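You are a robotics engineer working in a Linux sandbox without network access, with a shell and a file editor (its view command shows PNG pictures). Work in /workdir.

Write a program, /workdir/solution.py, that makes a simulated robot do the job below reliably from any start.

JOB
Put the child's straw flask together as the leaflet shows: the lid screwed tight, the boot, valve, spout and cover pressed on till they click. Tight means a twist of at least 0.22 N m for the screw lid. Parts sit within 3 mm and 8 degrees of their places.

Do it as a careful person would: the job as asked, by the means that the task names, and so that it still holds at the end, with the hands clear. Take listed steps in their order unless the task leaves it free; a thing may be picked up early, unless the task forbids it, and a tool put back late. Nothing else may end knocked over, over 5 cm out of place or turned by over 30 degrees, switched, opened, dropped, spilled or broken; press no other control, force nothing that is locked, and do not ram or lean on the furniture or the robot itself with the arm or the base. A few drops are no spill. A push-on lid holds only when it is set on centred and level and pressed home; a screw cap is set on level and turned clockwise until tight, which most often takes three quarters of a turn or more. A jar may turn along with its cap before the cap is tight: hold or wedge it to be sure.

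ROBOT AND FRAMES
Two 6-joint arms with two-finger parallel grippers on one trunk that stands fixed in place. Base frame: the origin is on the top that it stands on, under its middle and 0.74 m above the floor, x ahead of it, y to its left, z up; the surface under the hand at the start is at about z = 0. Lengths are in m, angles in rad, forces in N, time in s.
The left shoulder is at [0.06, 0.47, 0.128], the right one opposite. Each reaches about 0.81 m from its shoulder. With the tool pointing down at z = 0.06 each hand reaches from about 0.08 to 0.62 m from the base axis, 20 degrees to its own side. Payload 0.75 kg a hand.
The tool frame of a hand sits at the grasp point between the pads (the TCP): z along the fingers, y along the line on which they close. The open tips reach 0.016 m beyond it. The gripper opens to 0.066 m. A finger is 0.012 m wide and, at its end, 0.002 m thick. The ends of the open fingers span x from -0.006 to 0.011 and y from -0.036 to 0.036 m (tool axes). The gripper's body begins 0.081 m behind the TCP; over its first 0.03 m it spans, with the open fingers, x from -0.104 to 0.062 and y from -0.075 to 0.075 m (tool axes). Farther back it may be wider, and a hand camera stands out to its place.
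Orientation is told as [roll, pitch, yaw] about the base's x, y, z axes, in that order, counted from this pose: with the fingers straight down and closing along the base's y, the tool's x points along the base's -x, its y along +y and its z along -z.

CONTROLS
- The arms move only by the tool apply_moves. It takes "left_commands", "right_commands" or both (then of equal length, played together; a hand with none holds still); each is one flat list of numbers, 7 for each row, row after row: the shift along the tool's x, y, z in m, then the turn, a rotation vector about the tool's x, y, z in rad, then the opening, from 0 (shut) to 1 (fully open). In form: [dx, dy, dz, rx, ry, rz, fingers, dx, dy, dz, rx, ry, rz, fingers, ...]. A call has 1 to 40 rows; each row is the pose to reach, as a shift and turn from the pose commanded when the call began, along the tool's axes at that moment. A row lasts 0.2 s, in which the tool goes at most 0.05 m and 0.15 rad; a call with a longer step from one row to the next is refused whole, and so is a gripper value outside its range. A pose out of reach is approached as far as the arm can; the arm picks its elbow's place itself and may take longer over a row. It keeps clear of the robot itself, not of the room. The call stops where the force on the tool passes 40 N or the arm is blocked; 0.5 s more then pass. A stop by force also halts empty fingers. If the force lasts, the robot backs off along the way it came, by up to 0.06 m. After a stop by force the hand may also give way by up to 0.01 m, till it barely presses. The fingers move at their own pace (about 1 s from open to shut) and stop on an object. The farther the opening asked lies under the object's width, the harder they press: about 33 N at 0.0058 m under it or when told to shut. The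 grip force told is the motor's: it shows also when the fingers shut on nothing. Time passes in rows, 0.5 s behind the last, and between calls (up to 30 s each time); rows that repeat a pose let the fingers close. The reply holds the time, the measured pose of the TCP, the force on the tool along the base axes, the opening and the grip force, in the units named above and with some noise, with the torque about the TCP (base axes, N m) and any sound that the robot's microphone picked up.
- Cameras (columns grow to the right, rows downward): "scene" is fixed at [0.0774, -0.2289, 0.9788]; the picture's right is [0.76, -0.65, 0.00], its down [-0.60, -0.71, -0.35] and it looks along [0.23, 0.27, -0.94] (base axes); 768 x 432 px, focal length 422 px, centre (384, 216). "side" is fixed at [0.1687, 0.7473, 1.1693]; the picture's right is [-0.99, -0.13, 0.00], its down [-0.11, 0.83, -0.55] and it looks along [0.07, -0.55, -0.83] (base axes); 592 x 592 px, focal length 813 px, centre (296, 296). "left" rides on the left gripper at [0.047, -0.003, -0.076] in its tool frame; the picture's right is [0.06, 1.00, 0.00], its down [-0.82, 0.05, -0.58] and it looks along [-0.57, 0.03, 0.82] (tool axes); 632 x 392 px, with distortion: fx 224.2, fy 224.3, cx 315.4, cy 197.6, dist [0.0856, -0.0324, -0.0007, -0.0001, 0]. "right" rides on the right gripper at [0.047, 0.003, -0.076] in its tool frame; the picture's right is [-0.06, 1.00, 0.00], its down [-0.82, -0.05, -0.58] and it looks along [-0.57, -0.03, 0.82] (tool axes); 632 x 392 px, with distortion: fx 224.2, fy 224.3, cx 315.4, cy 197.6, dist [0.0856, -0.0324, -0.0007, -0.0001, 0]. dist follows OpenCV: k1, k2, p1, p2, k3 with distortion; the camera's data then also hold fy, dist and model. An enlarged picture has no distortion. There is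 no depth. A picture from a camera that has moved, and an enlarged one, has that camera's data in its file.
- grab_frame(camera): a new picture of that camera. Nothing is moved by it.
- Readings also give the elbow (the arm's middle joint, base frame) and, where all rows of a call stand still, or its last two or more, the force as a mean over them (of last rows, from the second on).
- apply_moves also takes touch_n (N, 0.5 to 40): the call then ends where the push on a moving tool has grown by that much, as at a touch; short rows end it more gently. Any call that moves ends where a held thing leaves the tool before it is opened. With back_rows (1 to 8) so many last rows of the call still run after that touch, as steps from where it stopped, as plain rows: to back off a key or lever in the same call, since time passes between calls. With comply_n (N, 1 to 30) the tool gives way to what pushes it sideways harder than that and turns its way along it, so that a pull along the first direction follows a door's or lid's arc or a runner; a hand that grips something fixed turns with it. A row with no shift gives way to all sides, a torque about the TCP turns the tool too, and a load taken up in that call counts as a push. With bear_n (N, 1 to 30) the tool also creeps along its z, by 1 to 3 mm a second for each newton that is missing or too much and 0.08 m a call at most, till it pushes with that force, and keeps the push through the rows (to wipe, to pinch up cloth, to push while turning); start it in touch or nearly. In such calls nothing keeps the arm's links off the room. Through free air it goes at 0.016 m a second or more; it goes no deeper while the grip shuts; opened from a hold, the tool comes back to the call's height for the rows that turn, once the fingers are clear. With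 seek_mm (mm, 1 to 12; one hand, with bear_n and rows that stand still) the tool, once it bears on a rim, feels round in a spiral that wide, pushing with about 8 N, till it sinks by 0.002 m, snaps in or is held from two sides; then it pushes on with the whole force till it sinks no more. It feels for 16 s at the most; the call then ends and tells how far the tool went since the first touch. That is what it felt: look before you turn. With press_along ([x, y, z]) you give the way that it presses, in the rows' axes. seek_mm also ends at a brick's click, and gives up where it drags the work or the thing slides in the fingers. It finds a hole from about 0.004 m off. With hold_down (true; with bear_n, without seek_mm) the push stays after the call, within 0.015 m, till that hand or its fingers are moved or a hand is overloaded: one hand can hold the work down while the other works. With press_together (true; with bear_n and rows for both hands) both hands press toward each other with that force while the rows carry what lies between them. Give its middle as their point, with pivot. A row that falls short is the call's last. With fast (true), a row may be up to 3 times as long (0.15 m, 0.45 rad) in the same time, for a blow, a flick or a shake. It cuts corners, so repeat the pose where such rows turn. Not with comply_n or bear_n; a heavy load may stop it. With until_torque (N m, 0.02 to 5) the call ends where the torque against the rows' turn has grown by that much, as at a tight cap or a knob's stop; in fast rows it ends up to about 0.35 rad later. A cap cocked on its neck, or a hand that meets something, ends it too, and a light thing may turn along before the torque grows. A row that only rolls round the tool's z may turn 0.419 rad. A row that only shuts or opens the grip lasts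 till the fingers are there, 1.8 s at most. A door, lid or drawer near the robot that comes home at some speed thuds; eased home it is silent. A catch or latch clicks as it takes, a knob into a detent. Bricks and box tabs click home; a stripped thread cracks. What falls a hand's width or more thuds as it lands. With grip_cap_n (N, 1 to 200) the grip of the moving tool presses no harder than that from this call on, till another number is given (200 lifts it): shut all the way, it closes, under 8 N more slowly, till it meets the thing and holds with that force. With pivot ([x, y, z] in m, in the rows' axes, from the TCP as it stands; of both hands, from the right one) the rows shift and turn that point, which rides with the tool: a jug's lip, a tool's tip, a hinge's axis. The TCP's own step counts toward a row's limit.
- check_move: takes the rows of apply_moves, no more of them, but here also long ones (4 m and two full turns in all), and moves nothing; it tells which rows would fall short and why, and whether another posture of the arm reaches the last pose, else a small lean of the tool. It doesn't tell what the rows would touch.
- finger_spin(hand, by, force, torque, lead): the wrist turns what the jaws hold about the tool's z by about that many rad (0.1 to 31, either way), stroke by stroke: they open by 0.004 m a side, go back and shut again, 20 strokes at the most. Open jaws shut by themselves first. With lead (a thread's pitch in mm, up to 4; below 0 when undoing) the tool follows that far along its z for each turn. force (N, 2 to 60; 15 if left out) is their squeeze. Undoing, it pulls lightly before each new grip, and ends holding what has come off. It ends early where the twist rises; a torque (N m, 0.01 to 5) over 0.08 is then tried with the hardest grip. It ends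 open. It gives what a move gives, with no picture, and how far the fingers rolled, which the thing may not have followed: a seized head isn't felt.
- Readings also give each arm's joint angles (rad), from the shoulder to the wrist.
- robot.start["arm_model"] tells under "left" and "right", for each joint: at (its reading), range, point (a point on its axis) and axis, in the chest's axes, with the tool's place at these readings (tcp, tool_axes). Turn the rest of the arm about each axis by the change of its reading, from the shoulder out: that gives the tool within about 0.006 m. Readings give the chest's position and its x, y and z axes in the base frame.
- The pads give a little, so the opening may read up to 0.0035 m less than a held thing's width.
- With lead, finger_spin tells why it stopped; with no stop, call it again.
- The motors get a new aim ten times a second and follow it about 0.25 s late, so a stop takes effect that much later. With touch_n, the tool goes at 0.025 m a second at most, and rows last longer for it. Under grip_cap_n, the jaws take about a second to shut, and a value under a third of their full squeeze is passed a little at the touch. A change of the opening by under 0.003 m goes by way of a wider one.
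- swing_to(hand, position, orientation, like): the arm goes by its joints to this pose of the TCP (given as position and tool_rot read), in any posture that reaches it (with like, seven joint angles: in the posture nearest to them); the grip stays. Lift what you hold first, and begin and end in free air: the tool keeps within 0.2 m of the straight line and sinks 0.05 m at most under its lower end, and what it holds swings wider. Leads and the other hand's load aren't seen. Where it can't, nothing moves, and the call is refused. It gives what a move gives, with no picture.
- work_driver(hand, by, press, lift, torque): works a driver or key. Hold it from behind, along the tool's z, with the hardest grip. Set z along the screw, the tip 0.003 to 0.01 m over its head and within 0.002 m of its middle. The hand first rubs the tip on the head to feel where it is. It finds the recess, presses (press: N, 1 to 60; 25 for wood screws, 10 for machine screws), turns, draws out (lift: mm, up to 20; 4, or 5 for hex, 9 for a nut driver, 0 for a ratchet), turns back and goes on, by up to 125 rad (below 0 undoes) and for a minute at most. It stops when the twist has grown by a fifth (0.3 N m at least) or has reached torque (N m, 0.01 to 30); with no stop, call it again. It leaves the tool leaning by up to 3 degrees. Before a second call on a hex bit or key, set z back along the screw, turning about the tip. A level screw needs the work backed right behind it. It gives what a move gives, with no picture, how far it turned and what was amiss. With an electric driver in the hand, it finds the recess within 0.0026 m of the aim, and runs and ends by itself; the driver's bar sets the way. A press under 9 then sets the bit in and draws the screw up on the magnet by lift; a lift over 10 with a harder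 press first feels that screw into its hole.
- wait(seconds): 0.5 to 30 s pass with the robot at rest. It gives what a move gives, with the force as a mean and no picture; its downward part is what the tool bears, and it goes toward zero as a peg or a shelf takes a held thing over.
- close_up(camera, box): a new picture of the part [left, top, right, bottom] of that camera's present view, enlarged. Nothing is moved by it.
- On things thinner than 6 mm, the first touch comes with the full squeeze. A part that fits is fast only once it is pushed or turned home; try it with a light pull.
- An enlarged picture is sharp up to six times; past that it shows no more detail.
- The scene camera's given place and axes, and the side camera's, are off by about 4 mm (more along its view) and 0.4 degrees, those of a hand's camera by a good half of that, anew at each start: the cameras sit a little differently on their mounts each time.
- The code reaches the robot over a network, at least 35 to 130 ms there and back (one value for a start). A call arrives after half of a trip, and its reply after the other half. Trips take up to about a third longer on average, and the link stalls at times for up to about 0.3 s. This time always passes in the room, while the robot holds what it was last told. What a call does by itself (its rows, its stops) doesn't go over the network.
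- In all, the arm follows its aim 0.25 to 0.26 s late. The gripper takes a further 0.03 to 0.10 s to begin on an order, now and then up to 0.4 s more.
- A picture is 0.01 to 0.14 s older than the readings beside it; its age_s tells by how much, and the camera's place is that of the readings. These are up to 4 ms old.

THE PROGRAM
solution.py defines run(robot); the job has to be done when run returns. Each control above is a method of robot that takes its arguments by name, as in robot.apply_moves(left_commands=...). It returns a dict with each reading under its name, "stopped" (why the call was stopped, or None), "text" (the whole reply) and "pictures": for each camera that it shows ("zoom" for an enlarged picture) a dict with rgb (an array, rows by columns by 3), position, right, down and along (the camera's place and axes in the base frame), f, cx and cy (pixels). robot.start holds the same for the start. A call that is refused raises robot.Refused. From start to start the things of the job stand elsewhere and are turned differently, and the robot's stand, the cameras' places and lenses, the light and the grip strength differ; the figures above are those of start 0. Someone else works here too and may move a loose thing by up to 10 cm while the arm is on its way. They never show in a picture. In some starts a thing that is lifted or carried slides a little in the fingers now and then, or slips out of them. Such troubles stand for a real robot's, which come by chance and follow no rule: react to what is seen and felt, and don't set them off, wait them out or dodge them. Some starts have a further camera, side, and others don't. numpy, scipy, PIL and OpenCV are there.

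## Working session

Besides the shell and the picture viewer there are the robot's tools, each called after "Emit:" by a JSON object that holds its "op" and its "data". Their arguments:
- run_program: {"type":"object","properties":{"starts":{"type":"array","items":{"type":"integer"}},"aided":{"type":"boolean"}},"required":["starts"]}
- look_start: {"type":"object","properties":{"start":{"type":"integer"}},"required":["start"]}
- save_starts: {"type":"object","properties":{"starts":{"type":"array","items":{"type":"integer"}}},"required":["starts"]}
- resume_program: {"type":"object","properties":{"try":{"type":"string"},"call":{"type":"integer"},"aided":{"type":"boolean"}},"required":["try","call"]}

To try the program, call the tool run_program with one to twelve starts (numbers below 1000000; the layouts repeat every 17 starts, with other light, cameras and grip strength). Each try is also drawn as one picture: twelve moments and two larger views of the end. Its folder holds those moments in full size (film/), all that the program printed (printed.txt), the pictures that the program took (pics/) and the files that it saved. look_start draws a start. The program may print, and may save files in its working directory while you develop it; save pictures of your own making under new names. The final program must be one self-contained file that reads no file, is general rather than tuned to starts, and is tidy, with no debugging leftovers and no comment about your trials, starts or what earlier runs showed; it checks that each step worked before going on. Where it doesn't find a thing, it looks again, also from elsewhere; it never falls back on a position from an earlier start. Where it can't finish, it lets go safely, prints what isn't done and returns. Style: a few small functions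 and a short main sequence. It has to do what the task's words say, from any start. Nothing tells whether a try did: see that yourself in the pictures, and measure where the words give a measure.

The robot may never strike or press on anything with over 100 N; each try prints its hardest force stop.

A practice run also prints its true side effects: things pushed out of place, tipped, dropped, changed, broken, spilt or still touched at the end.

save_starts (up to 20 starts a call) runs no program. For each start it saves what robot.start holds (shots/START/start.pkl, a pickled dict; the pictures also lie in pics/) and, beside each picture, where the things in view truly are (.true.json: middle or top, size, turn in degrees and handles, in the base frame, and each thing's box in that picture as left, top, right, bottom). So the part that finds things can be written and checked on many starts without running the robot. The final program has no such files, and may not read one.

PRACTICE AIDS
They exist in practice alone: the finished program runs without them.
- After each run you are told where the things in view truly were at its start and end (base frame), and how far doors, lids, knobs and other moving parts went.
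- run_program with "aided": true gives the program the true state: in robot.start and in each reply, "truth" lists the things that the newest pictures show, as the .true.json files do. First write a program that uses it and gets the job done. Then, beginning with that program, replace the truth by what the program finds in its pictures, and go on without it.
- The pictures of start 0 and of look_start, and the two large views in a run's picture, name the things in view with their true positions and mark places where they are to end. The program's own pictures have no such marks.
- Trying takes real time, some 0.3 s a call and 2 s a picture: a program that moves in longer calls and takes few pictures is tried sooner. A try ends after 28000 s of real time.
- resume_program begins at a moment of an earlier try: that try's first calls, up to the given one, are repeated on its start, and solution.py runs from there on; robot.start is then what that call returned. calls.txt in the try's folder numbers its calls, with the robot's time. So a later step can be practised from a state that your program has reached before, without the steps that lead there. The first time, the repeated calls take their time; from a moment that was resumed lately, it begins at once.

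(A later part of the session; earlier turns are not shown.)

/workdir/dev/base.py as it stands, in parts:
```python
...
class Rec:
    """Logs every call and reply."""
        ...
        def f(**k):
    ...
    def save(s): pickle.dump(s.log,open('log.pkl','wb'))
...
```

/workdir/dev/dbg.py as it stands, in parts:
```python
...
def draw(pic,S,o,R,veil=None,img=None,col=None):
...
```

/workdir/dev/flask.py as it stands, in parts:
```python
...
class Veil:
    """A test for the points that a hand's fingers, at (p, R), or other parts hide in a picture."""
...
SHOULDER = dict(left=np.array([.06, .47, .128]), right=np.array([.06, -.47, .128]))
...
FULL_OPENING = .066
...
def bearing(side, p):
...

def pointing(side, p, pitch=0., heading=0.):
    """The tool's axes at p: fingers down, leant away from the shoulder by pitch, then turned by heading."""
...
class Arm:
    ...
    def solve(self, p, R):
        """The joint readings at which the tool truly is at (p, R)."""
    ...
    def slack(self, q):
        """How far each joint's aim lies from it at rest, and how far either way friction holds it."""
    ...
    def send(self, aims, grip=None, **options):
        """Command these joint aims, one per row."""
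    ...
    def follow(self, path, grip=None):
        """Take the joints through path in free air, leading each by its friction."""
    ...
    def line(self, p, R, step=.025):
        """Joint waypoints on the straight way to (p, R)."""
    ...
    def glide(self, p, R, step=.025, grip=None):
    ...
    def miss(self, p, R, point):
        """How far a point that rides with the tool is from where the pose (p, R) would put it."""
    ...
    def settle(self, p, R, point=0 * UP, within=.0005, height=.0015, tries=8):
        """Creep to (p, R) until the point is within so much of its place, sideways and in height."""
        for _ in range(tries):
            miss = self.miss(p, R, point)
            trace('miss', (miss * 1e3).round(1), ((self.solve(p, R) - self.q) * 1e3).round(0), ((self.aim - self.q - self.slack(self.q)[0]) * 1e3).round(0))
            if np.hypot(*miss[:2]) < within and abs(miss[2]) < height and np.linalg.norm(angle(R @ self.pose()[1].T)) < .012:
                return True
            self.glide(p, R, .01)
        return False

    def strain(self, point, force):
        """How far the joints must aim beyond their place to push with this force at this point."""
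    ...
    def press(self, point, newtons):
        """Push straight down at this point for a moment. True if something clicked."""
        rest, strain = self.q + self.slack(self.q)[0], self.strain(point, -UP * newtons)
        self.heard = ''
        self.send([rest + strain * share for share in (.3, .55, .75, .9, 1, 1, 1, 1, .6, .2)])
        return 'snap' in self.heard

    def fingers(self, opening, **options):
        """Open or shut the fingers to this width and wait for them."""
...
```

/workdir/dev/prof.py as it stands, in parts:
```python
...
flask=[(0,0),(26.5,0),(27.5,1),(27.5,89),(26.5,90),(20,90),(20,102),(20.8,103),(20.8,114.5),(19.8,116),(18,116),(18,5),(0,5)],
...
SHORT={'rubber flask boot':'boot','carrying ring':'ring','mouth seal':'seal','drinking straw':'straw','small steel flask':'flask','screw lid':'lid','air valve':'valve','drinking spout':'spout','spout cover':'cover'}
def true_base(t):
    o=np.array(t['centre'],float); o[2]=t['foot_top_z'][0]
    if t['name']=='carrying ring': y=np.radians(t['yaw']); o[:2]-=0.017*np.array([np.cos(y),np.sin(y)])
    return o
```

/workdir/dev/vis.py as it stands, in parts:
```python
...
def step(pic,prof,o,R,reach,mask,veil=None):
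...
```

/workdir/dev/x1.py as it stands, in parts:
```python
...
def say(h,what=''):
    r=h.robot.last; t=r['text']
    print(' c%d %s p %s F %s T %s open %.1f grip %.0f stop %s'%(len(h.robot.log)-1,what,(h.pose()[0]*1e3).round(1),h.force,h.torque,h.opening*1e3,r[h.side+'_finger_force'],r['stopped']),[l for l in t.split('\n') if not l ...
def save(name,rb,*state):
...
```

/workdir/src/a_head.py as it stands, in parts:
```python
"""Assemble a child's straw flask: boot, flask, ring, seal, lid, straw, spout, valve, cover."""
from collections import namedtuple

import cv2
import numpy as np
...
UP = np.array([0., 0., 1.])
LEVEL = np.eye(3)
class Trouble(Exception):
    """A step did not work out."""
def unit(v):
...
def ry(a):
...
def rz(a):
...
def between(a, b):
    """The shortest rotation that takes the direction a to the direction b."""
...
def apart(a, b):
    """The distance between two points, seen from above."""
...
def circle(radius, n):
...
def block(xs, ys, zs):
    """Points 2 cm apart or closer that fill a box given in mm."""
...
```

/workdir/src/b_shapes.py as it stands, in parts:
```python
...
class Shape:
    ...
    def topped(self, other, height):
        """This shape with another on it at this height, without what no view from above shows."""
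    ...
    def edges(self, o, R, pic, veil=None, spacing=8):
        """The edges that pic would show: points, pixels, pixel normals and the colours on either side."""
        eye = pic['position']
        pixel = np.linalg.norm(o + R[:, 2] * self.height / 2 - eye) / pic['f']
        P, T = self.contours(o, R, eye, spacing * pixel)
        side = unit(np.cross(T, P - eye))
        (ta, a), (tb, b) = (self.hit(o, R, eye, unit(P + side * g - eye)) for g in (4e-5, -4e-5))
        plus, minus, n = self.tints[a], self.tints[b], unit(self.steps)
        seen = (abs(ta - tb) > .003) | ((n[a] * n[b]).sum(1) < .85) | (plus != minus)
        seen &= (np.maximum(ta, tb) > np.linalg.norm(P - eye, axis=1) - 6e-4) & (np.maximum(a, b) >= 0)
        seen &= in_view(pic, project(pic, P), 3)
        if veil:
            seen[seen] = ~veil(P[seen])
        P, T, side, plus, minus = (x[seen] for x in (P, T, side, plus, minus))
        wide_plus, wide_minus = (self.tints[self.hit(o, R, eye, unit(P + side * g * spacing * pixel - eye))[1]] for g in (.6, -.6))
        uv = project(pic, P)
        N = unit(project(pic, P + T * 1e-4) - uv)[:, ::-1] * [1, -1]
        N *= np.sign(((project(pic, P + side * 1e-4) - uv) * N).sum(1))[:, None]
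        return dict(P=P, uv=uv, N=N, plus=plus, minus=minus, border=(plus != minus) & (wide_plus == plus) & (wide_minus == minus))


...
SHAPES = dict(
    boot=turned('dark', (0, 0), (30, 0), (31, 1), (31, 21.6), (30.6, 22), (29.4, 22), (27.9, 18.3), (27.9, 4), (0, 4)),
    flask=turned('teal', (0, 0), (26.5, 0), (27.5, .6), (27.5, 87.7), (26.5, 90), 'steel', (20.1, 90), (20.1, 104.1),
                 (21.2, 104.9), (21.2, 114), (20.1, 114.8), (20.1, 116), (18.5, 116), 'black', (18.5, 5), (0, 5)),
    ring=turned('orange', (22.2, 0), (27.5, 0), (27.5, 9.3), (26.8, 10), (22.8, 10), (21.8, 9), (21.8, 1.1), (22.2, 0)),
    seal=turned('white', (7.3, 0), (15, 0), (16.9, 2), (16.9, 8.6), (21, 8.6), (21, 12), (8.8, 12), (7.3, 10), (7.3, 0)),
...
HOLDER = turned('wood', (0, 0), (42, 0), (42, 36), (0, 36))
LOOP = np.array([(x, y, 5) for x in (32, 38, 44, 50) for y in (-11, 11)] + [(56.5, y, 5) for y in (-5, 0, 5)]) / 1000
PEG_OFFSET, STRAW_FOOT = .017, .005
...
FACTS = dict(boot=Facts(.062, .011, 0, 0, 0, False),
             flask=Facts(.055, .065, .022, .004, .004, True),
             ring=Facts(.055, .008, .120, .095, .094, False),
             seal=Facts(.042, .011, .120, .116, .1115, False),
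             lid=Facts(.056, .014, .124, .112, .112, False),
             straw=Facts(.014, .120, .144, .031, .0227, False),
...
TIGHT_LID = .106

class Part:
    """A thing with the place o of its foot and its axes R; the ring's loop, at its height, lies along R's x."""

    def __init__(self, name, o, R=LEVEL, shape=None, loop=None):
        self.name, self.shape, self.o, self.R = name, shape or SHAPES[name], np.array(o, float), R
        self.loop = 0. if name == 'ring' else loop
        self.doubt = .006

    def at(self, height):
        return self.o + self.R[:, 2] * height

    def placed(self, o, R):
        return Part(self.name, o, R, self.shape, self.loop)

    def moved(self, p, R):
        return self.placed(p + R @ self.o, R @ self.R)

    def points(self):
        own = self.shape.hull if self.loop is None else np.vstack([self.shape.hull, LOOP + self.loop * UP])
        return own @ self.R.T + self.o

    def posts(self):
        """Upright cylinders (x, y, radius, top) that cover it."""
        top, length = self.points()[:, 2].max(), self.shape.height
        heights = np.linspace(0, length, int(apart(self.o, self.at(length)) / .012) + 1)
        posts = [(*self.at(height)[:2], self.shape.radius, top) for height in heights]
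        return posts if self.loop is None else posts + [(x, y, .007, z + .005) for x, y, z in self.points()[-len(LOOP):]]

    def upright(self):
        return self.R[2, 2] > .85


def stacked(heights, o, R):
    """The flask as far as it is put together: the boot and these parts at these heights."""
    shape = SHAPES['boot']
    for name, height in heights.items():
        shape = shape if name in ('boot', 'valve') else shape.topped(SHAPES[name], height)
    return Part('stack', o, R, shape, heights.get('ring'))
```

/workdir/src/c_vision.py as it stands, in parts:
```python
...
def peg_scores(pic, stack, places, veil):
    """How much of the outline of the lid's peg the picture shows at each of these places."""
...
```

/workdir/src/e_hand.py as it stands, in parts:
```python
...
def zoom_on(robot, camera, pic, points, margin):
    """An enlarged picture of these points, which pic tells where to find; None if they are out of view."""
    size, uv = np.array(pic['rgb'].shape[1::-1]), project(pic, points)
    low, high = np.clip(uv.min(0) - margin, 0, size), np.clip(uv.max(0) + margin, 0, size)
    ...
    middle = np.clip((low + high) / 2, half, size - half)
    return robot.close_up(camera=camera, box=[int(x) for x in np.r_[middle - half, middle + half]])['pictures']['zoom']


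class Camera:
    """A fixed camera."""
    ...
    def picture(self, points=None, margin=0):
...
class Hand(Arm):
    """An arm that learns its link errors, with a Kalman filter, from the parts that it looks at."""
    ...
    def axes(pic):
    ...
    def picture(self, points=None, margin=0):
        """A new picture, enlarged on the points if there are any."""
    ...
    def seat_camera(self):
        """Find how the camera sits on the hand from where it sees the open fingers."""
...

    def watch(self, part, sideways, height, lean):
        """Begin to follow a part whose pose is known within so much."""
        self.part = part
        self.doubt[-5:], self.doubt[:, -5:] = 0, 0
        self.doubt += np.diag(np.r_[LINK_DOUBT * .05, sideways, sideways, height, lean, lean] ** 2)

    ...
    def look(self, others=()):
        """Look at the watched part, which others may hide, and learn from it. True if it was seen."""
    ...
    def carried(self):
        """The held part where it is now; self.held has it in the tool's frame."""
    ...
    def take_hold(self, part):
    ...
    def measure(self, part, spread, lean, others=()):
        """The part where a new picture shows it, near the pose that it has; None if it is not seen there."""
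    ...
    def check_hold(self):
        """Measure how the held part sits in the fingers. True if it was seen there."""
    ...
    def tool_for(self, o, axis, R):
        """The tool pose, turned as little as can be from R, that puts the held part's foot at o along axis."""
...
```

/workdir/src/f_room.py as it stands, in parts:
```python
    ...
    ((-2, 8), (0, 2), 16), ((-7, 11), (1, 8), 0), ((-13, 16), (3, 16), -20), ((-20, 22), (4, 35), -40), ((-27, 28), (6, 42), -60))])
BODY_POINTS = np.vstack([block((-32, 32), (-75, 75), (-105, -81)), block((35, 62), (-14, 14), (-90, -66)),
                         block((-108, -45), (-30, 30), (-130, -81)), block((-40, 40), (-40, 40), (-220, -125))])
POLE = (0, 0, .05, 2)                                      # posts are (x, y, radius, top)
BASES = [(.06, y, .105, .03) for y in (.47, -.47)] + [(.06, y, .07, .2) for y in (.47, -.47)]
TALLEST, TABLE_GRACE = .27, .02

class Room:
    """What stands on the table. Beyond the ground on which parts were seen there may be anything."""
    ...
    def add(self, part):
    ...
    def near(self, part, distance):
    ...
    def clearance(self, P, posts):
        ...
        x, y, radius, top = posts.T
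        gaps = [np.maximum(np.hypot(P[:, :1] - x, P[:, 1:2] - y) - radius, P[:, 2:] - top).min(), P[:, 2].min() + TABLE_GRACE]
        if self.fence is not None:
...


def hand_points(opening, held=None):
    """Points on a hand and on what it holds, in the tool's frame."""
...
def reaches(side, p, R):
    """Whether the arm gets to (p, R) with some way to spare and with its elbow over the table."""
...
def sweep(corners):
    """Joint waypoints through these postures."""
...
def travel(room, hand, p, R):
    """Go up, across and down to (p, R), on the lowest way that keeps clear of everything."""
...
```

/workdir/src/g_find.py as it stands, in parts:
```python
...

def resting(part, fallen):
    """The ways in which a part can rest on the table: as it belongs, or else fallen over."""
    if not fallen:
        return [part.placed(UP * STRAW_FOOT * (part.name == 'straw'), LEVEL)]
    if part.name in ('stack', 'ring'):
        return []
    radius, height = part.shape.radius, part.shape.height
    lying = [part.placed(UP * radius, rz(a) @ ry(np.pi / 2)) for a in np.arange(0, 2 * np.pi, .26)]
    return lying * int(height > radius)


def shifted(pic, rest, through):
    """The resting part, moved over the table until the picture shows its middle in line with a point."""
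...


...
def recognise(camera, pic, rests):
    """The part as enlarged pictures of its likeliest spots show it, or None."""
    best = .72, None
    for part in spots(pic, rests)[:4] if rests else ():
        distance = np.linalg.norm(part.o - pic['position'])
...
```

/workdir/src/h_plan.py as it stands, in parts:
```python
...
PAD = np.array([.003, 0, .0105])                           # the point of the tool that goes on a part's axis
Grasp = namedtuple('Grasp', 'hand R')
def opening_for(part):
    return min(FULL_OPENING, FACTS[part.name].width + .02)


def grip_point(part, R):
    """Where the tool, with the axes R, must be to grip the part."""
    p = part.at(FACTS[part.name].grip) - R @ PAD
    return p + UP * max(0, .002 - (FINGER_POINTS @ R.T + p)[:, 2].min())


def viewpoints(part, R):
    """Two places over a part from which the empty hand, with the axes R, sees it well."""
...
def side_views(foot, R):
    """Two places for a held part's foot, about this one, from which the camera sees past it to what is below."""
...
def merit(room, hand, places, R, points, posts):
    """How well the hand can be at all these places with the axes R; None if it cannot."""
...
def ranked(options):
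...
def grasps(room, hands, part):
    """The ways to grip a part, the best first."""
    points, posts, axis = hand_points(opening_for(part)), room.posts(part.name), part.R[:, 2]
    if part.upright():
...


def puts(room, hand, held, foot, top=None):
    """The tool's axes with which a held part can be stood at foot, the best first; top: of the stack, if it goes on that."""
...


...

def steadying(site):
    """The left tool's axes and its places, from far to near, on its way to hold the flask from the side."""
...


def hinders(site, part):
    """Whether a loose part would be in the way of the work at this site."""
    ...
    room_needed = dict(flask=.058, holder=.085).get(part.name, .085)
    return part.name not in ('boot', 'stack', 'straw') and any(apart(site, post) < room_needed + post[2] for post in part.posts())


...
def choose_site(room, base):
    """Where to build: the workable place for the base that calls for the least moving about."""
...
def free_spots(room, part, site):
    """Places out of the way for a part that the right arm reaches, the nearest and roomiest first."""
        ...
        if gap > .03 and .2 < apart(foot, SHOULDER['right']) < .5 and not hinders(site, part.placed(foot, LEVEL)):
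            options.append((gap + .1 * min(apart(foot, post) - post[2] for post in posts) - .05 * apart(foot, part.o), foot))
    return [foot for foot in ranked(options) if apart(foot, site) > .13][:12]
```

```bash
cd /workdir && python3 - <<'E'
s=open('src/b_shapes.py').read()
a=s.index("class Part:")
s=s[:a]+'''class Part:
    """A thing with the place o of its foot and its axes R. A ring's loop, at its height, lies along R's x."""

    def __init__(self, name, o=0 * UP, R=LEVEL, shape=None):
        self.name, self.shape, self.facts = name, shape or SHAPES[name], FACTS.get(name)
        self.o, self.R, self.doubt = np.array(o, float), R, .006
        self.loop, self.peg = (0. if name == 'ring' else None), None

    def at(self, height):
        return self.o + self.R[:, 2] * height

    def placed(self, o, R):
        twin = copy(self)
        twin.o, twin.R = np.array(o, float), R
        return twin

    def moved(self, p, R):
        return self.placed(p + R @ self.o, R @ self.R)

    def points(self):
        own = self.shape.hull if self.loop is None else np.vstack([self.shape.hull, LOOP + self.loop * UP])
        return own @ self.R.T + self.o

    def loop_posts(self):
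        return [] if self.loop is None else [(x, y, .007, z + .005) for x, y, z in self.points()[-len(LOOP):]]

    def posts(self):
        """Upright cylinders (x, y, radius, top) that cover it."""
        top, length = self.points()[:, 2].max(), self.shape.height
        heights = np.linspace(0, length, int(apart(self.o, self.at(length)) / .012) + 1)
        return [(*self.at(height)[:2], self.shape.radius, top) for height in heights] + self.loop_posts()

    def upright(self):
        return self.R[2, 2] > .85


def stacked(heights, base):
    """The flask as far as it is put together: these parts at these heights, standing where base does."""
    stack = base.placed(base.o, base.R)
    stack.name, stack.shape, stack.loop = 'stack', SHAPES['boot'], heights.get('ring')
    for name, height in heights.items():
        if name != 'valve':
            stack.shape = stack.shape.topped(SHAPES[name], height)
        if name == 'flask' or height == TIGHT_LID:
            stack.facts = FACTS[name]._replace(grip=height + FACTS[name].grip)
    return stack
'''
open('src/b_shapes.py','w').write(s)
s=open('src/a_head.py').read().replace("from collections import namedtuple\n","from collections import namedtuple\nfrom copy import copy\n"); open('src/a_head.py','w').write(s)

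s=open('src/f_room.py').read()
s=s.replace("P[:, 2].min() + TABLE_GRACE]","10 * (P[:, 2].min() + .002)]").replace("TALLEST, TABLE_GRACE = .27, .02","TALLEST = .27")
s=s.replace("block((35, 62), (-14, 14), (-90, -66))","block((35, 65), (-14, 14), (-90, -66))").replace("block((-108, -45)","block((-111, -45)")
open('src/f_room.py','w').write(s)

s=open('src/g_find.py').read()
a=s.index("def resting"); b=s.index("def shifted")
s=s[:a]+'''def resting(part, fallen):
    """The ways in which a part can rest on the table: as it belongs and, if it may have fallen, on its side."""
    rests = [part.placed(UP * STRAW_FOOT * (part.name == 'straw'), LEVEL)]
    if fallen and part.shape.height > part.shape.radius:
        rests += [part.placed(UP * part.shape.radius, rz(a) @ ry(np.pi / 2)) for a in np.arange(0, 2 * np.pi, .26)]
    return rests


'''+s[b:]
s=s.replace("spots(pic, rests)[:4] if rests else ():","spots(pic, rests)[:4]:")
open('src/g_find.py','w').write(s)

s=open('src/h_plan.py').read()
s=s.replace("FACTS[part.name].width","part.facts.width").replace("FACTS[part.name].grip","part.facts.grip")
s=s.replace("points, posts, axis = hand_points(opening_for(part)), room.posts(part.name), part.R[:, 2]",
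"points, axis = hand_points(opening_for(part)), part.R[:, 2]\n    posts = np.array([*room.posts(part.name), *part.loop_posts()])")
a=s.index("def puts"); b=s.index("def steadying")
s=s[:a]+'''def seat_on(stack, name, height):
    """Where the foot of a part is, at this height, on its way down to its place on the stack."""
    return stack.at(height) + (PEG_OFFSET * stack.peg if name == 'valve' else 0)


def suits(held, R, stack):
    """Whether the loop keeps out of the left hand's way, and the fingers out of the peg's, with the tool's axes R."""
    if held.name == 'ring':
        return R @ held.R[:, 0] @ unit((SHOULDER['left'] - stack.o) * [1, 1, 0]) < .2
    return held.name not in ('valve', 'spout') or abs(R[:, 1] @ stack.peg) < .38


def puts(room, hand, held, spot=None):
    """The tool's axes with which a held part can be stood on this spot, or else on the stack; the best first."""
    stack = room.parts['stack'] if spot is None else None
    points, posts = hand_points(opening_for(held), held), room.posts(held.name, stack and 'stack')
    options = []
    for a in np.arange(0, 6.2, .2):
        R = rz(a) @ between(held.R[:, 2], UP)
        if stack:
            over = stack.at(stack.shape.height + .015)
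            feet = [seat_on(stack, held.name, held.facts.release), over, *side_views(over, R)]
        else:
            feet = [spot, spot + UP * .035]
        if not stack or suits(held, R, stack):
            options.append((merit(room, hand, [foot - R @ held.o for foot in feet], R, points, posts), R))
    return ranked(options)


def first_route(room, options, part, spots=(None,)):
    """The best of these grasps with which the part can be stood on one of these spots, and that spot."""
    hopeless = set()
    for hand, R in options:
        held = part.moved(-grip_point(part, R) @ R, R.T)
        kind = hand.side, *held.R[:, 2 if part.loop is None else 0].round(1)
        for spot in spots if kind not in hopeless else ():
            if puts(room, hand, held, spot):
                return Grasp(hand, R), spot
        hopeless.add(kind)
    return None


'''+s[b:]
s=s.replace("part.name not in ('boot', 'stack', 'straw')","part.name not in ('stack', 'straw')")
s=s.replace("""options.append((gap + .1 * min(apart(foot, post) - post[2] for post in posts) - .05 * apart(foot, part.o), foot))""",
"""options.append((min(gap, .04) + min(.07, *(apart(foot, post) - post[2] - part.shape.radius for post in posts))
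                            - .05 * apart(foot, part.o), foot))""")
open('src/h_plan.py','w').write(s)
E
cat > src/i_steps.py <<'E'


# ---------------------------------------------------------------- the work

ORDER = ('flask', 'ring', 'seal', 'lid', 'straw', 'valve', 'spout', 'cover')
LOOKOUTS = ((.28, .47, -1.2), (.28, .47, -.2), (.25, .15, 0), (.25, .15, -1.6), (.25, .15, -2.8), (.25, .15, 1.5))
THREAD_PITCH, TIGHT_ENOUGH, TIGHT_AIM = .003, .3, .4       # m per turn; N m as read, friction included


class Job:
    """The two hands, the cameras, what is known of the table, and how far the flask is put together."""

    def __init__(self, robot):
        self.left, self.right = self.hands = [Hand(robot, side) for side in ('left', 'right')]
        self.cameras = [Camera(robot, name) for name in ('scene', 'side') if name in robot.start['pictures']]
        self.room, self.heights, self.site, self.turned = Room(), {}, None, 0.
        self.stack = stacked({}, Part('boot'))
        self.out, self.troubled = list(self.hands), False

    def build(self, name, height):
        self.heights[name] = height
        self.set_stack(stacked(self.heights, self.stack))

    def set_stack(self, stack):
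        self.stack = stack
        self.room.add(stack)

    def note(self, part):
        """Enter where a part now stands."""
        if part.name == 'stack':
            return self.set_stack(part)
        self.room.add(part)
        if part.name == 'straw' and part.upright():
            self.room.add(Part('holder', part.o * [1, 1, 0], shape=HOLDER))

    def use(self, hand):
        """Make way for this hand."""
        for other in self.out:
            if other is not hand:
                park(self.room, other)
        self.out = [hand] if hand else []


def lookout(hand, x, y, azimuth):
    """A high pose from which a hand looks this way; the place and way are the left hand's, mirrored for the right."""
    mirror = 1 if hand.side == 'left' else -1
    return np.array([x, y * mirror, .32]), rz(azimuth * mirror) @ ry(np.pi)


def park(room, hand):
    travel(room, hand, *lookout(hand, *LOOKOUTS[0]))


def get_ready(job):
    for hand in job.hands:
        hand.glide(*lookout(hand, *LOOKOUTS[0]), grip=1.)
        hand.seat_camera()
    job.out = []


def cameras(job):
    """Cameras to look with: the fixed ones, then the hands' from one place after another."""
    yield from job.cameras
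    for place in LOOKOUTS:
        for hand in job.hands:
            p, R = lookout(hand, *place)
            if not hand.held and reaches(hand.side, p, R):
                job.use(hand)
                travel(job.room, hand, p, R)
                for part in sorted(job.room.parts.values(), key=lambda part: apart(part.o, p - R[:, 0] * .2))[:3]:
                    if part.name != 'holder':
                        hand.watch(part)
                        hand.look()
                yield hand
                if place == LOOKOUTS[2]:
                    yield job.cameras[0]


def survey(job):
    """Find the stack and all loose parts afresh."""
    job.use(None)
    held = [hand.held.name for hand in job.hands if hand.held]
    wanted = [part for part in [job.stack, *(Part(name) for name in ORDER if name not in job.heights)] if part.name not in held]
    known = {part.name: job.room.parts.pop(part.name, None) for part in wanted}
    for camera in cameras(job):
        pic = camera.picture()
        for part in list(wanted):
            seen = recognise(camera, pic, resting(part, job.troubled))
            if seen:
                seen.doubt = .012 if camera in job.hands else .006
                job.note(seen)
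                wanted.remove(part)
                trace('found', seen)
        if not wanted:
            return
        for part in wanted:
            if known[part.name]:
                job.room.parts.setdefault(part.name, known[part.name])
    raise Trouble('cannot find: ' + ', '.join(part.name for part in wanted))


def close_on(job, hand, part, R, pad=PAD):
    """Look at a part from two places, come down around it and shut the fingers."""
    room, others = job.room, job.room.near(part, .15)
    job.use(hand)
    hand.grip = opening_for(part) / FULL_OPENING
    hand.watch(part)
    before = copy(part)
    travel(room, hand, viewpoints(part, R)[0], R)
    seen = hand.look(others)
    hand.glide(viewpoints(part, R)[1 if seen else 0] + R[:, 1] * .03 * (not seen), R)
    if not hand.look(others) and not (seen and hand.look(others)):
        raise Trouble(f'the {part.name} is not where it was')
    for other in others:
        if other.doubt == before.doubt > part.doubt and apart(part.o, before.o) < .02:
            other.o = other.o + (part.o - before.o) * [1, 1, 0]
    R = between(before.R[:, 2], part.R[:, 2]) @ R
    p = grip_point(part, R) + R @ (PAD - pad)
    hand.settle(np.r_[p[:2], part.points()[:, 2].max() + .023], R, PAD, .001, .003)
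    hand.glide(p + UP * .001, R, .01)
    hand.settle(p, R, PAD, .0012, .0015, 3)
    hand.fingers(0)
    trace('shut', hand, part)
    if not -.005 < hand.opening - part.facts.width < .003:
        raise Trouble(f'the fingers missed the {part.name}')


def pick(job, part, grasp):
    close_on(job, grasp.hand, part, grasp.R)
    grasp.hand.take_hold(job.room.parts.pop(part.name))
    return grasp.hand


def still_holds(hand):
    """Measure the held part again, and make sure that it is there."""
    if not hand.check_hold() and abs(hand.opening - hand.held.facts.width) > .005:
        raise Trouble(f'the {hand.held.name} has left the fingers')


def let_go(hand):
    part, hand.held = hand.carried(), None
    hand.fingers(opening_for(part))
    return part


def put_down(job, hand, spot):
    """Stand the held part on the table."""
    R = puts(job.room, hand, hand.held, spot)[0]
    travel(job.room, hand, *hand.tool_for(spot + UP * .035, UP, R))
    still_holds(hand)
    p, R = hand.tool_for(spot, UP, R)
    hand.glide(p + UP * .003, R, .01)
    hand.settle(p, R, hand.held.o, .003, .0015, 2)
    part = let_go(hand)
    part.o, part.R, part.doubt = part.o * [1, 1, 0], between(part.R[:, 2], UP) @ part.R, .005
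    job.note(part)


def move(job, part, spots):
    """Carry a part to one of these spots. False if neither hand can."""
    route = first_route(job.room, grasps(job.room, job.hands, part), part, spots)
    if route:
        put_down(job, pick(job, part, route[0]), route[1])
    return bool(route)


def move_aside(job, part):
    """Carry a part to a free spot, or else one of its neighbours."""
    for other in [part, *sorted(job.room.near(part, .12), key=lambda other: apart(other.o, part.o))]:
        if other.name not in ('holder', 'straw', 'stack') and move(job, other, free_spots(job.room, other, job.site)):
            return
    raise Trouble(f'no hand gets at the {part.name}')


def clear_site(job):
    """Have the stack stand where both arms can work on it, with nothing in their way."""
    for _ in range(8):
        if job.site is None or apart(job.site, job.stack.o) > .02:
            job.site = choose_site(job.room, job.stack)
        crowd = [part for part in job.room.parts.values() if hinders(job.site, part) and part.name != 'holder']
        trace('site', job.site, [part.name for part in crowd])
        if apart(job.site, job.stack.o) < .02 and not (crowd and job.turned < 1):
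            return
        if crowd or not move(job, job.stack, [job.site]):
            move_aside(job, crowd[0] if crowd else job.stack)
    raise Trouble('the place for the work does not come clear')


def fetch(job, name):
    """Get a part into a hand that can put it on the stack; by way of a free spot if need be."""
    for hand in job.hands:
        if hand.held:
            return hand
    for _ in range(4):
        part = job.room.parts[name]
        route = first_route(job.room, grasps(job.room, job.hands, part), part)
        if route:
            return pick(job, part, route[0])
        move_aside(job, part)
    raise Trouble(f'no hand can bring the {name}')


def find_peg(job, hand):
    """How well the hand's last view shows the lid's peg in each direction."""
    veil = Veil(hand.view, [job.stack, *([hand.carried()] if hand.held else [])], *hand.pose(), hand.opening)
    return peg_scores(hand.view, job.stack, circle(PEG_OFFSET, 180) + UP * FACTS['valve'].seat, veil)


def study(job, hand, poses, with_peg=False):
    """Look at the stack from these poses until it has been seen twice."""
    stack, scores = job.stack, []
    hand.watch(stack)
    for i, pose in enumerate(poses):
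        travel(job.room, hand, *pose()) if i == 0 else hand.glide(*pose())
        if hand.held and i == 0:
            still_holds(hand)
        if hand.look(job.room.near(stack, .15)):
            scores.append(find_peg(job, hand) if with_peg else 0)
        if len(scores) == 2:
            break
    else:
        raise Trouble('the flask is not where it was')
    if with_peg:
        scores = np.convolve(np.tile(np.nan_to_num(scores, nan=.4).mean(0), 3), [.25, .5, .25], 'same')[180:360]
        trace('peg', scores.argmax() * 2, scores.max().round(2), np.roll(scores, -scores.argmax())[12:-12].max().round(2))
        stack.peg = stack.R @ circle(1, 180)[scores.argmax()]


def line_up(job, hand):
    """Bring the held part just over its place on the stack; gives the tool's axes."""
    stack, name = job.stack, hand.held.name
    for _ in range(2):
        options = puts(job.room, hand, hand.held)
        if not options:
            raise Trouble(f'the {name} cannot be put on as it is held')
        R = options[0]
        study(job, hand, [lambda i=i, up=up: hand.tool_for(side_views(stack.at(stack.shape.height + up), R)[i], UP, R)
                          for up in (.015, .04) for i in (0, 1)], name == 'valve')
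        if suits(hand.held, R, stack):
            break
    hand.glide(*hand.tool_for(seat_on(stack, name, stack.shape.height + .012), stack.R[:, 2], R), .015)
    still_holds(hand)
    if hand.held.shape.radius < .015:
        hand.look()
    hand.settle(*hand.tool_for(seat_on(stack, name, hand.held.facts.entry + .004), stack.R[:, 2], R), hand.held.o, .0006, .002)
    return R


def lower(job, hand, R):
    """Let the held part down into its place and press it home if it clicks. False if it hangs up on the way."""
    stack, name, facts = job.stack, hand.held.name, hand.held.facts
    hand.heard = ''
    for height in sorted({max(facts.entry - .007, facts.release), facts.release}, reverse=True):
        p, R = hand.tool_for(seat_on(stack, name, height), stack.R[:, 2], R)
        hand.glide(p, R, .004 if facts.entry - height < .03 else .008)
        if hand.miss(p, R, hand.held.o)[2] < -.002 and 'snap' not in hand.heard:
            hand.glide(p, R, .004)
        trace('lower', hand, height, hand.miss(p, R, hand.held.o))
        if hand.miss(p, R, hand.held.o)[2] < -.0042 and 'snap' not in hand.heard:
            return False
    for newtons in (8, 14, 20) if facts.clicks else ():
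        if 'snap' not in hand.heard:
            hand.press(hand.carried().o, newtons)
            trace('lower', hand, newtons, hand.miss(p, R, hand.held.o))
    return True


def push_home(job, hand, part):
    """Press on top of a part with the fingertips until it clicks."""
    top = part.at(part.shape.height)
    R = between(hand.pose()[1][:, 2], -UP) @ hand.pose()[1]
    R = R if reaches(hand.side, top + UP * .04, R) else hand.pose()[1]
    tip = np.array([.003, 0, .016])
    hand.glide(np.r_[hand.pose()[0][:2], top[2] + .03], hand.pose()[1], .01)
    hand.fingers(.036 if part.name == 'flask' else 0)
    hand.settle(top + UP * .003 - R @ tip, R, tip, .001, .002)
    hand.glide(top - R @ tip, R, .002)
    for newtons in (15, 24, 32):
        if 'snap' not in hand.heard:
            hand.press(top, newtons)
            trace('lower', hand, newtons, hand.miss(top - R @ tip, R, tip))


def sits(job, hand, part):
    """Whether the hand, drawn back, sees the part in this pose on the stack."""
    R = hand.pose()[1]
    travel(job.room, hand, viewpoints(part, R)[0], R)
    seen = hand.measure(part, .006, .04, [job.stack])
    if not seen:
        return False
    height = .7 * part.shape.height if part.name != 'straw' else part.shape.height
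    eye = hand.placed(hand.lens)['position']
    ways = np.column_stack([part.R[:, 2], unit(eye - seen.at(height))])
    along = np.linalg.lstsq(ways, seen.at(height) - part.at(height), rcond=None)[0]
    aside = np.linalg.norm(seen.at(height) - part.at(height) - ways @ along)
    trace('sits', part.name, along * 1e3, round(aside * 1e3, 1), np.degrees(np.arccos(min(1, seen.R[:, 2] @ part.R[:, 2]))).round(1))
    return abs(along[0]) < .004 and aside < .004 and seen.R[:, 2] @ part.R[:, 2] > np.cos(.11)


def mount(job, name):
    """Put one part in its place on the stack."""
    clear_site(job)
    hand, facts = fetch(job, name), FACTS[name]
    job.use(hand)
    for _ in range(3):
        R = line_up(job, hand)
        if lower(job, hand, R):
            break
        hand.glide(*hand.tool_for(seat_on(job.stack, name, job.stack.shape.height + .02), UP, R), .01)
    else:
        raise Trouble(f'the {name} hangs up')
    part = let_go(hand)
    part = part.placed(seat_on(job.stack, name, facts.release if name == 'lid' else facts.seat), between(part.R[:, 2], job.stack.R[:, 2]) @ part.R)
    job.room.parts[name] = part
    if facts.clicks and 'snap' not in hand.heard:
        push_home(job, hand, part)
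    done = 'snap' in hand.heard if facts.clicks else sits(job, hand, part)
    if not done:
        raise Trouble(f'the {name} is not home')
    job.room.parts.pop(name)
    if name == 'ring':
        job.stack.R = part.R
    job.build(name, facts.seat)


def stroke(job, by, step, **options):
    """Turn the lid clockwise with a light push, following its thread."""
    hand = job.right
    (p, R), start = hand.pose(), hand.q
    rest = start + hand.slack(start)[0] + hand.strain(p, -UP * 9)
    way = hand.solve(p - UP * THREAD_PITCH * by / (2 * np.pi), R) - start + [0, 0, 0, 0, 0, by]
    n = int(by / step) + 1
    hand.send([rest + way * k / n for k in range(1, n + 1)], **options)
    job.turned += hand.q[5] - start[5]
    job.stack.o = (hand.pose()[0] + hand.pose()[1] @ LID_PAD) * [1, 1, 0]
    trace('stroke', hand, job.turned)
    return hand.stopped


def lid_pose(job, heading):
    """The right tool's pose for a grip on the lid."""
    height = FACTS['lid'].grip + max(TIGHT_LID, FACTS['lid'].seat - THREAD_PITCH * job.turned / (2 * np.pi))
    R = pointing('right', job.stack.o, 0, heading)
    return job.stack.at(height) - R @ LID_PAD, R


def regrip(job, heading):
    hand, (p, R) = job.right, lid_pose(job, heading)
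    hand.send([hand.q + hand.slack(hand.q)[0]] * 2)
    hand.fingers(FULL_OPENING)
    hand.follow(sweep([hand.q, hand.solve(p + UP * .003, hand.pose()[1]), hand.solve(p + UP * .003, R)]))
    hand.settle(p, R, LID_PAD, .001, .002, 4)
    hand.fingers(0)
    if abs(hand.opening - FACTS['lid'].width) > .004:
        raise Trouble('the fingers missed the lid')


def steady_flask(job):
    """Grip the flask from the side with the left hand."""
    hand, stack = job.left, job.stack.placed(job.stack.o, job.stack.R)
    hand.grip = 1.
    hand.watch(stack)
    job.out = list(job.hands)
    R, places = steadying(stack.o)
    travel(job.room, hand, places[0], R)
    seen = hand.look()
    hand.glide(steadying(stack.o)[1][1], R)
    if not hand.look() and not seen:
        raise Trouble('the left hand does not see the flask')
    hand.settle(steadying(stack.o)[1][2], R, PAD, .0015, .003, 4)
    hand.look()
    hand.settle(steadying(stack.o)[1][3], R, PAD, .0012, .003, 3)
    hand.fingers(0)
    if abs(hand.opening - FACTS['flask'].width) > .004:
        raise Trouble('the left fingers missed the flask')


def tighten(job):
    """Turn on in small steps until the wrist reads the full twist; gives the highest reading."""
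    hand, highest = job.right, 0
    for _ in range(10):
        hand.send([hand.aim + [0, 0, 0, 0, 0, .012 * min(k, 3)] for k in range(1, 8)])
        highest = max(highest, abs(hand.torque[2]))
        trace('stroke', hand, job.turned)
        if highest > TIGHT_AIM:
            break
    return highest


def withdraw(job):
    """Open both hands and take them away from the flask."""
    for hand in job.right, job.left:
        if not hand.held and hand in job.out:
            hand.send([hand.q + hand.slack(hand.q)[0]] * 2)
            hand.fingers(max(hand.grip * FULL_OPENING, hand.opening + .02))
            p, R = hand.pose()
            if R[2, 2] > -.2:
                hand.follow(hand.line(p - R[:, 2] * .09 + UP * .015, R, .015))
            elif p[2] < .2:
                hand.glide(p + UP * .04, R, .015)


LID_PAD = PAD * [.3, 1, 1]


def screw_lid(job):
    """Run the lid down with the right hand, then twist it tight while the left holds the flask."""
    clear_site(job)
    stack = job.stack
    lid = stack.placed(stack.o, stack.R)
    lid.facts = FACTS['lid']._replace(grip=(lid_pose(job, 0)[0])[2] - PAD[2])
    facing = bearing('left', stack.o) + np.pi - bearing('right', stack.o)
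    heading = lambda: 2.8 if job.turned < 8 else facing + .9
    job.room.parts['stack'] = lid
    close_on(job, job.right, lid, lid_pose(job, heading())[1], LID_PAD)
    job.set_stack(stack.placed(lid.o, lid.R))
    while job.turned < 8:
        if stroke(job, min(5.65, 11.4 - job.turned), .143):
            raise Trouble('the lid does not turn')
        regrip(job, heading())
    job.build('lid', TIGHT_LID + .0005)
    steady_flask(job)
    for _ in range(9):
        if stroke(job, 1.8, .046, until_torque=.15) and tighten(job) > TIGHT_ENOUGH:
            break
        regrip(job, facing + .9)
    else:
        raise Trouble('the lid does not come tight')
    withdraw(job)
    job.build('lid', TIGHT_LID)


def find_lid_peg(job):
    """Look at the screwed lid from two sides, and find its peg."""
    stack, R = job.stack, pointing('right', job.stack.o)
    job.use(job.right)
    study(job, job.right, [lambda y=y, k=k: (viewpoints(stack, R)[k] + R[:, 1] * y, R) for k in (0, 1) for y in (.04, -.04)], True)


def attempt(job, step, *args):
    """Do a step; where it goes wrong, draw back, look at the table afresh and try again."""
    for tries in range(7):
        try:
            if tries:
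                withdraw(job)
                survey(job)
            return step(job, *args)
        except (Trouble, job.left.robot.Refused) as trouble:
            print(f'{trouble}')
            trace('trouble', job)
            job.troubled = True
            for hand in job.hands:
                if hand.held and (hand.opening < hand.held.facts.width - .005 or 'left the tool' in str(hand.stopped)):
                    hand.held = None
    raise Trouble('too many tries')


def run(robot):
    job = Job(robot)
    attempt(job, get_ready)
    attempt(job, survey)
    for name in ORDER:
        attempt(job, mount, name)
        if name == 'lid':
            attempt(job, screw_lid)
            attempt(job, find_lid_peg)
    job.use(None)
E
python3 - <<'E'
s=open('/workdir/src/e_hand.py').read()
s=s.replace('''    def watch(self, part, sideways, height, lean):
        """Begin to follow a part whose pose is known within so much."""
        self.part = part
''','''    def watch(self, part):
        """Begin to follow a part."""
        self.part = part
        sideways, height = part.doubt, .001 if part.name in ('stack', 'straw') else .0005
        lean = .003 if part.upright() and part.name != 'straw' else .03
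''')
open('/workdir/src/e_hand.py','w').write(s)
s=open('/workdir/src/d_arm.py').read()
s=s.replace('''        """Push straight down at this point for a moment. True if something clicked."""''','''        """Push straight down at this point for a moment."""''').replace("""        self.heard = ''
        self.send([rest + strain * share for share in (.3, .55, .75, .9, 1, 1, 1, 1, .6, .2)])
        return 'snap' in self.heard
""","""        self.send([rest + strain * share for share in (.3, .55, .75, .9, 1, 1, 1, 1, .6, .2)])
""")
s=s.replace("""            trace('miss', (miss * 1e3).round(1), ((self.solve(p, R) - self.q) * 1e3).round(0), ((self.aim - self.q - self.slack(self.q)[0]) * 1e3).round(0))
""","""            trace('miss', miss)
""")
open('/workdir/src/d_arm.py','w').write(s)
E
cat > dev/tr.py <<'E'
"""dev tracing: compact log lines, overlays, checkpoints"""
import numpy as np,os,pickle,time,sys,traceback
from PIL import Image
from dbg import draw
from prof import SHORT,true_base
N=[0]; SAVE=[True]; KEEP=[.75]; RB=[None]; MISS=[]
def c(): return 'c%d'%(len(RB[0].log)-1+RB[0].offset) if RB[0] else ''
def mm(v,d=1): return str((np.asarray(v)*1e3).round(d).tolist()).replace(' ','')
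def overlay(pic,part,o,R,veil,found,args):
    N[0]+=1
    if SAVE[0]:
        os.makedirs('v',exist_ok=True); Image.fromarray(draw(pic,part.shape,o,R,veil)).save('v/%03d.jpg'%N[0],quality=85)
        if found<KEEP[0] and args:
            slim={k:v for k,v in pic.items() if k in('rgb','f','fy','cx','cy','dist','position','right','down','along')}
            if veil: keep=veil.pic; veil.pic=slim
            pickle.dump((slim,part.shape,part.o,part.R,*args,veil),open('v/%03d.pkl'%N[0],'wb'))
            if veil: veil.pic=keep
def truth(*names):
    rb=RB[0]
    if not rb or 'truth' not in rb.start: return
    T={SHORT.get(t['name'],t['name']):t for t in rb.grab_frame(camera='scene')['truth']}
    for n in names or [n for n in T if n in SHORT.values()]:
        if n in T: t=T[n]; print('   truth',n,mm(t['centre'],0),'yaw',t['yaw'],'tilt',t['tilt'],'foot',t['foot_top_z'][0])
def arm(h):
    r=h.robot.last; return 'F%s T%s open %.1f grip %.0f %s %s'%(h.force.tolist(),h.torque.tolist(),h.opening*1e3,r[h.side+'_finger_force'],h.heard,(h.stopped or '')[:70])
def trace(kind,*a):
    if kind=='miss': MISS.append(a[0]); return
    if MISS: print('  settle x%d last %s'%(len(MISS),mm(MISS[-1]))); MISS.clear()
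    if kind in('look','hold'):
        hand,part,pic,veil,found,o,R,spread,ds,lean=a; overlay(pic,part,o,R,veil,found,(spread,ds,lean))
        ch=np.r_[o-part.o,np.cross(part.R[:,2],R[:,2])[:2]]
        print(' %s#%d %s %s %s %.2f %s s%.0f'%(kind,N[0],c(),hand.side[0],part.name,found,mm(ch),spread*1e3),end='' if kind=='look' and found>=.6 else '\n')
    elif kind=='spot':
        cam,part,pic,veil,found,o,R,score=a; overlay(pic,part,o,R,veil,found,None)
        print(' spot#%d %s %s %s %.2f/%.2f at %s dz %.0f up %.1f'%(N[0],c(),getattr(cam,'side',None) or cam.name,part.name,found,score,mm(part.o[:2],0),(o[2]-part.o[2])*1e3,part.R[2,2]))
    elif kind=='chi': print(' chi %.1f'%a[0])
    elif kind=='travel': print(' travel',c(),a[0].side[0],'need %.0f'%(a[1]*1e3)) if a[1]<.02 else 0
    elif kind=='found': pass
    elif kind=='shut': h=a[0]; R=h.pose()[1]; print(' SHUT',c(),h.side,a[1].name,mm(a[1].o,0),'pitch %.2f q6 %.1f'%(np.arccos(-R[2,2]),h.q[5]),arm(h))
    elif kind=='lower': print(' lower',c(),round(a[1],4),mm(a[2]),arm(a[0]))
    elif kind=='stroke': print(' stroke',c(),'%.2f q6 %.2f z %.1f'%(a[1],a[0].q[5],a[0].pose()[0][2]*1e3),arm(a[0]))
    elif kind=='trouble': print('!! TROUBLE',c(),[f'{f.name}:{f.lineno}' for f in traceback.extract_tb(sys.exc_info()[2])]); truth()
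    elif kind=='step':
        job,name,args=a; truth(*[n for n in list(job.heights)[-1:]+['flask'] if n in job.heights]); rb=RB[0]
        print('== STEP',name,*args,c(),'t=%.0f'%rb.last['clock'],flush=True)
        things=job.hands+job.cameras
        for h in things: h.robot=None
        for h in job.hands: h.view=None
        os.makedirs('ck',exist_ok=True); pickle.dump((job,int(c()[1:])),open('ck/%s.pkl'%'_'.join([name,*args]),'wb'))
        for h in things: h.robot=rb
    elif kind=='site':
        if a[1] or trace.site!=mm(a[0],0): trace.site=mm(a[0],0); print(' site',trace.site,a[1])
    else: print(' ',kind,*a)
trace.site=None
def load(path):
    job,RB[0].offset=pickle.load(open(path,'rb'))
    for h in job.hands+job.cameras: h.robot=RB[0]
    return job
E
cat > dev/harness.py <<'E'
"""dev harness: logs every call, sends prints to out.txt"""
import sys,pickle,traceback,numpy as np,time
from base import Rec
import tr
np.set_printoptions(precision=2,suppress=True,linewidth=200)
def harness(robot,fn):
    rb=Rec(robot); rb.offset=0; tr.RB[0]=rb; so=sys.stdout; sys.stdout=open('out.txt','w',buffering=1); t=time.time()
    try: fn(rb); tr.truth(); print('END %d calls %.0f s real %.0f cpu'%(len(rb.log),time.time()-t,time.process_time()))
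    except Exception: traceback.print_exc(file=sys.stdout); print(traceback.format_exc()[-200:],file=so)
    finally: rb.save(); sys.stdout.close(); sys.stdout=so
E
python3 - <<'E'
s=open('/workdir/src/i_steps.py').read()
s=s.replace('''    for tries in range(7):
        try:
''','''    trace('step', job, step.__name__, args)
    for tries in range(7):
        try:
''')
open('/workdir/src/i_steps.py','w').write(s)
E
cat > dev/full.py <<'E'
import sys,os; sys.path.insert(0,'/workdir/dev')
from harness import harness
import flask
def run(robot): harness(robot,flask.run)
E
python3 dev/build.py && cp dev/full.py solution.py && cd dev && python3 -c "import flask" && python3 -m pyflakes flask.py 2>&1 | head
```

```text
python3.13: No module named pyflakes
```

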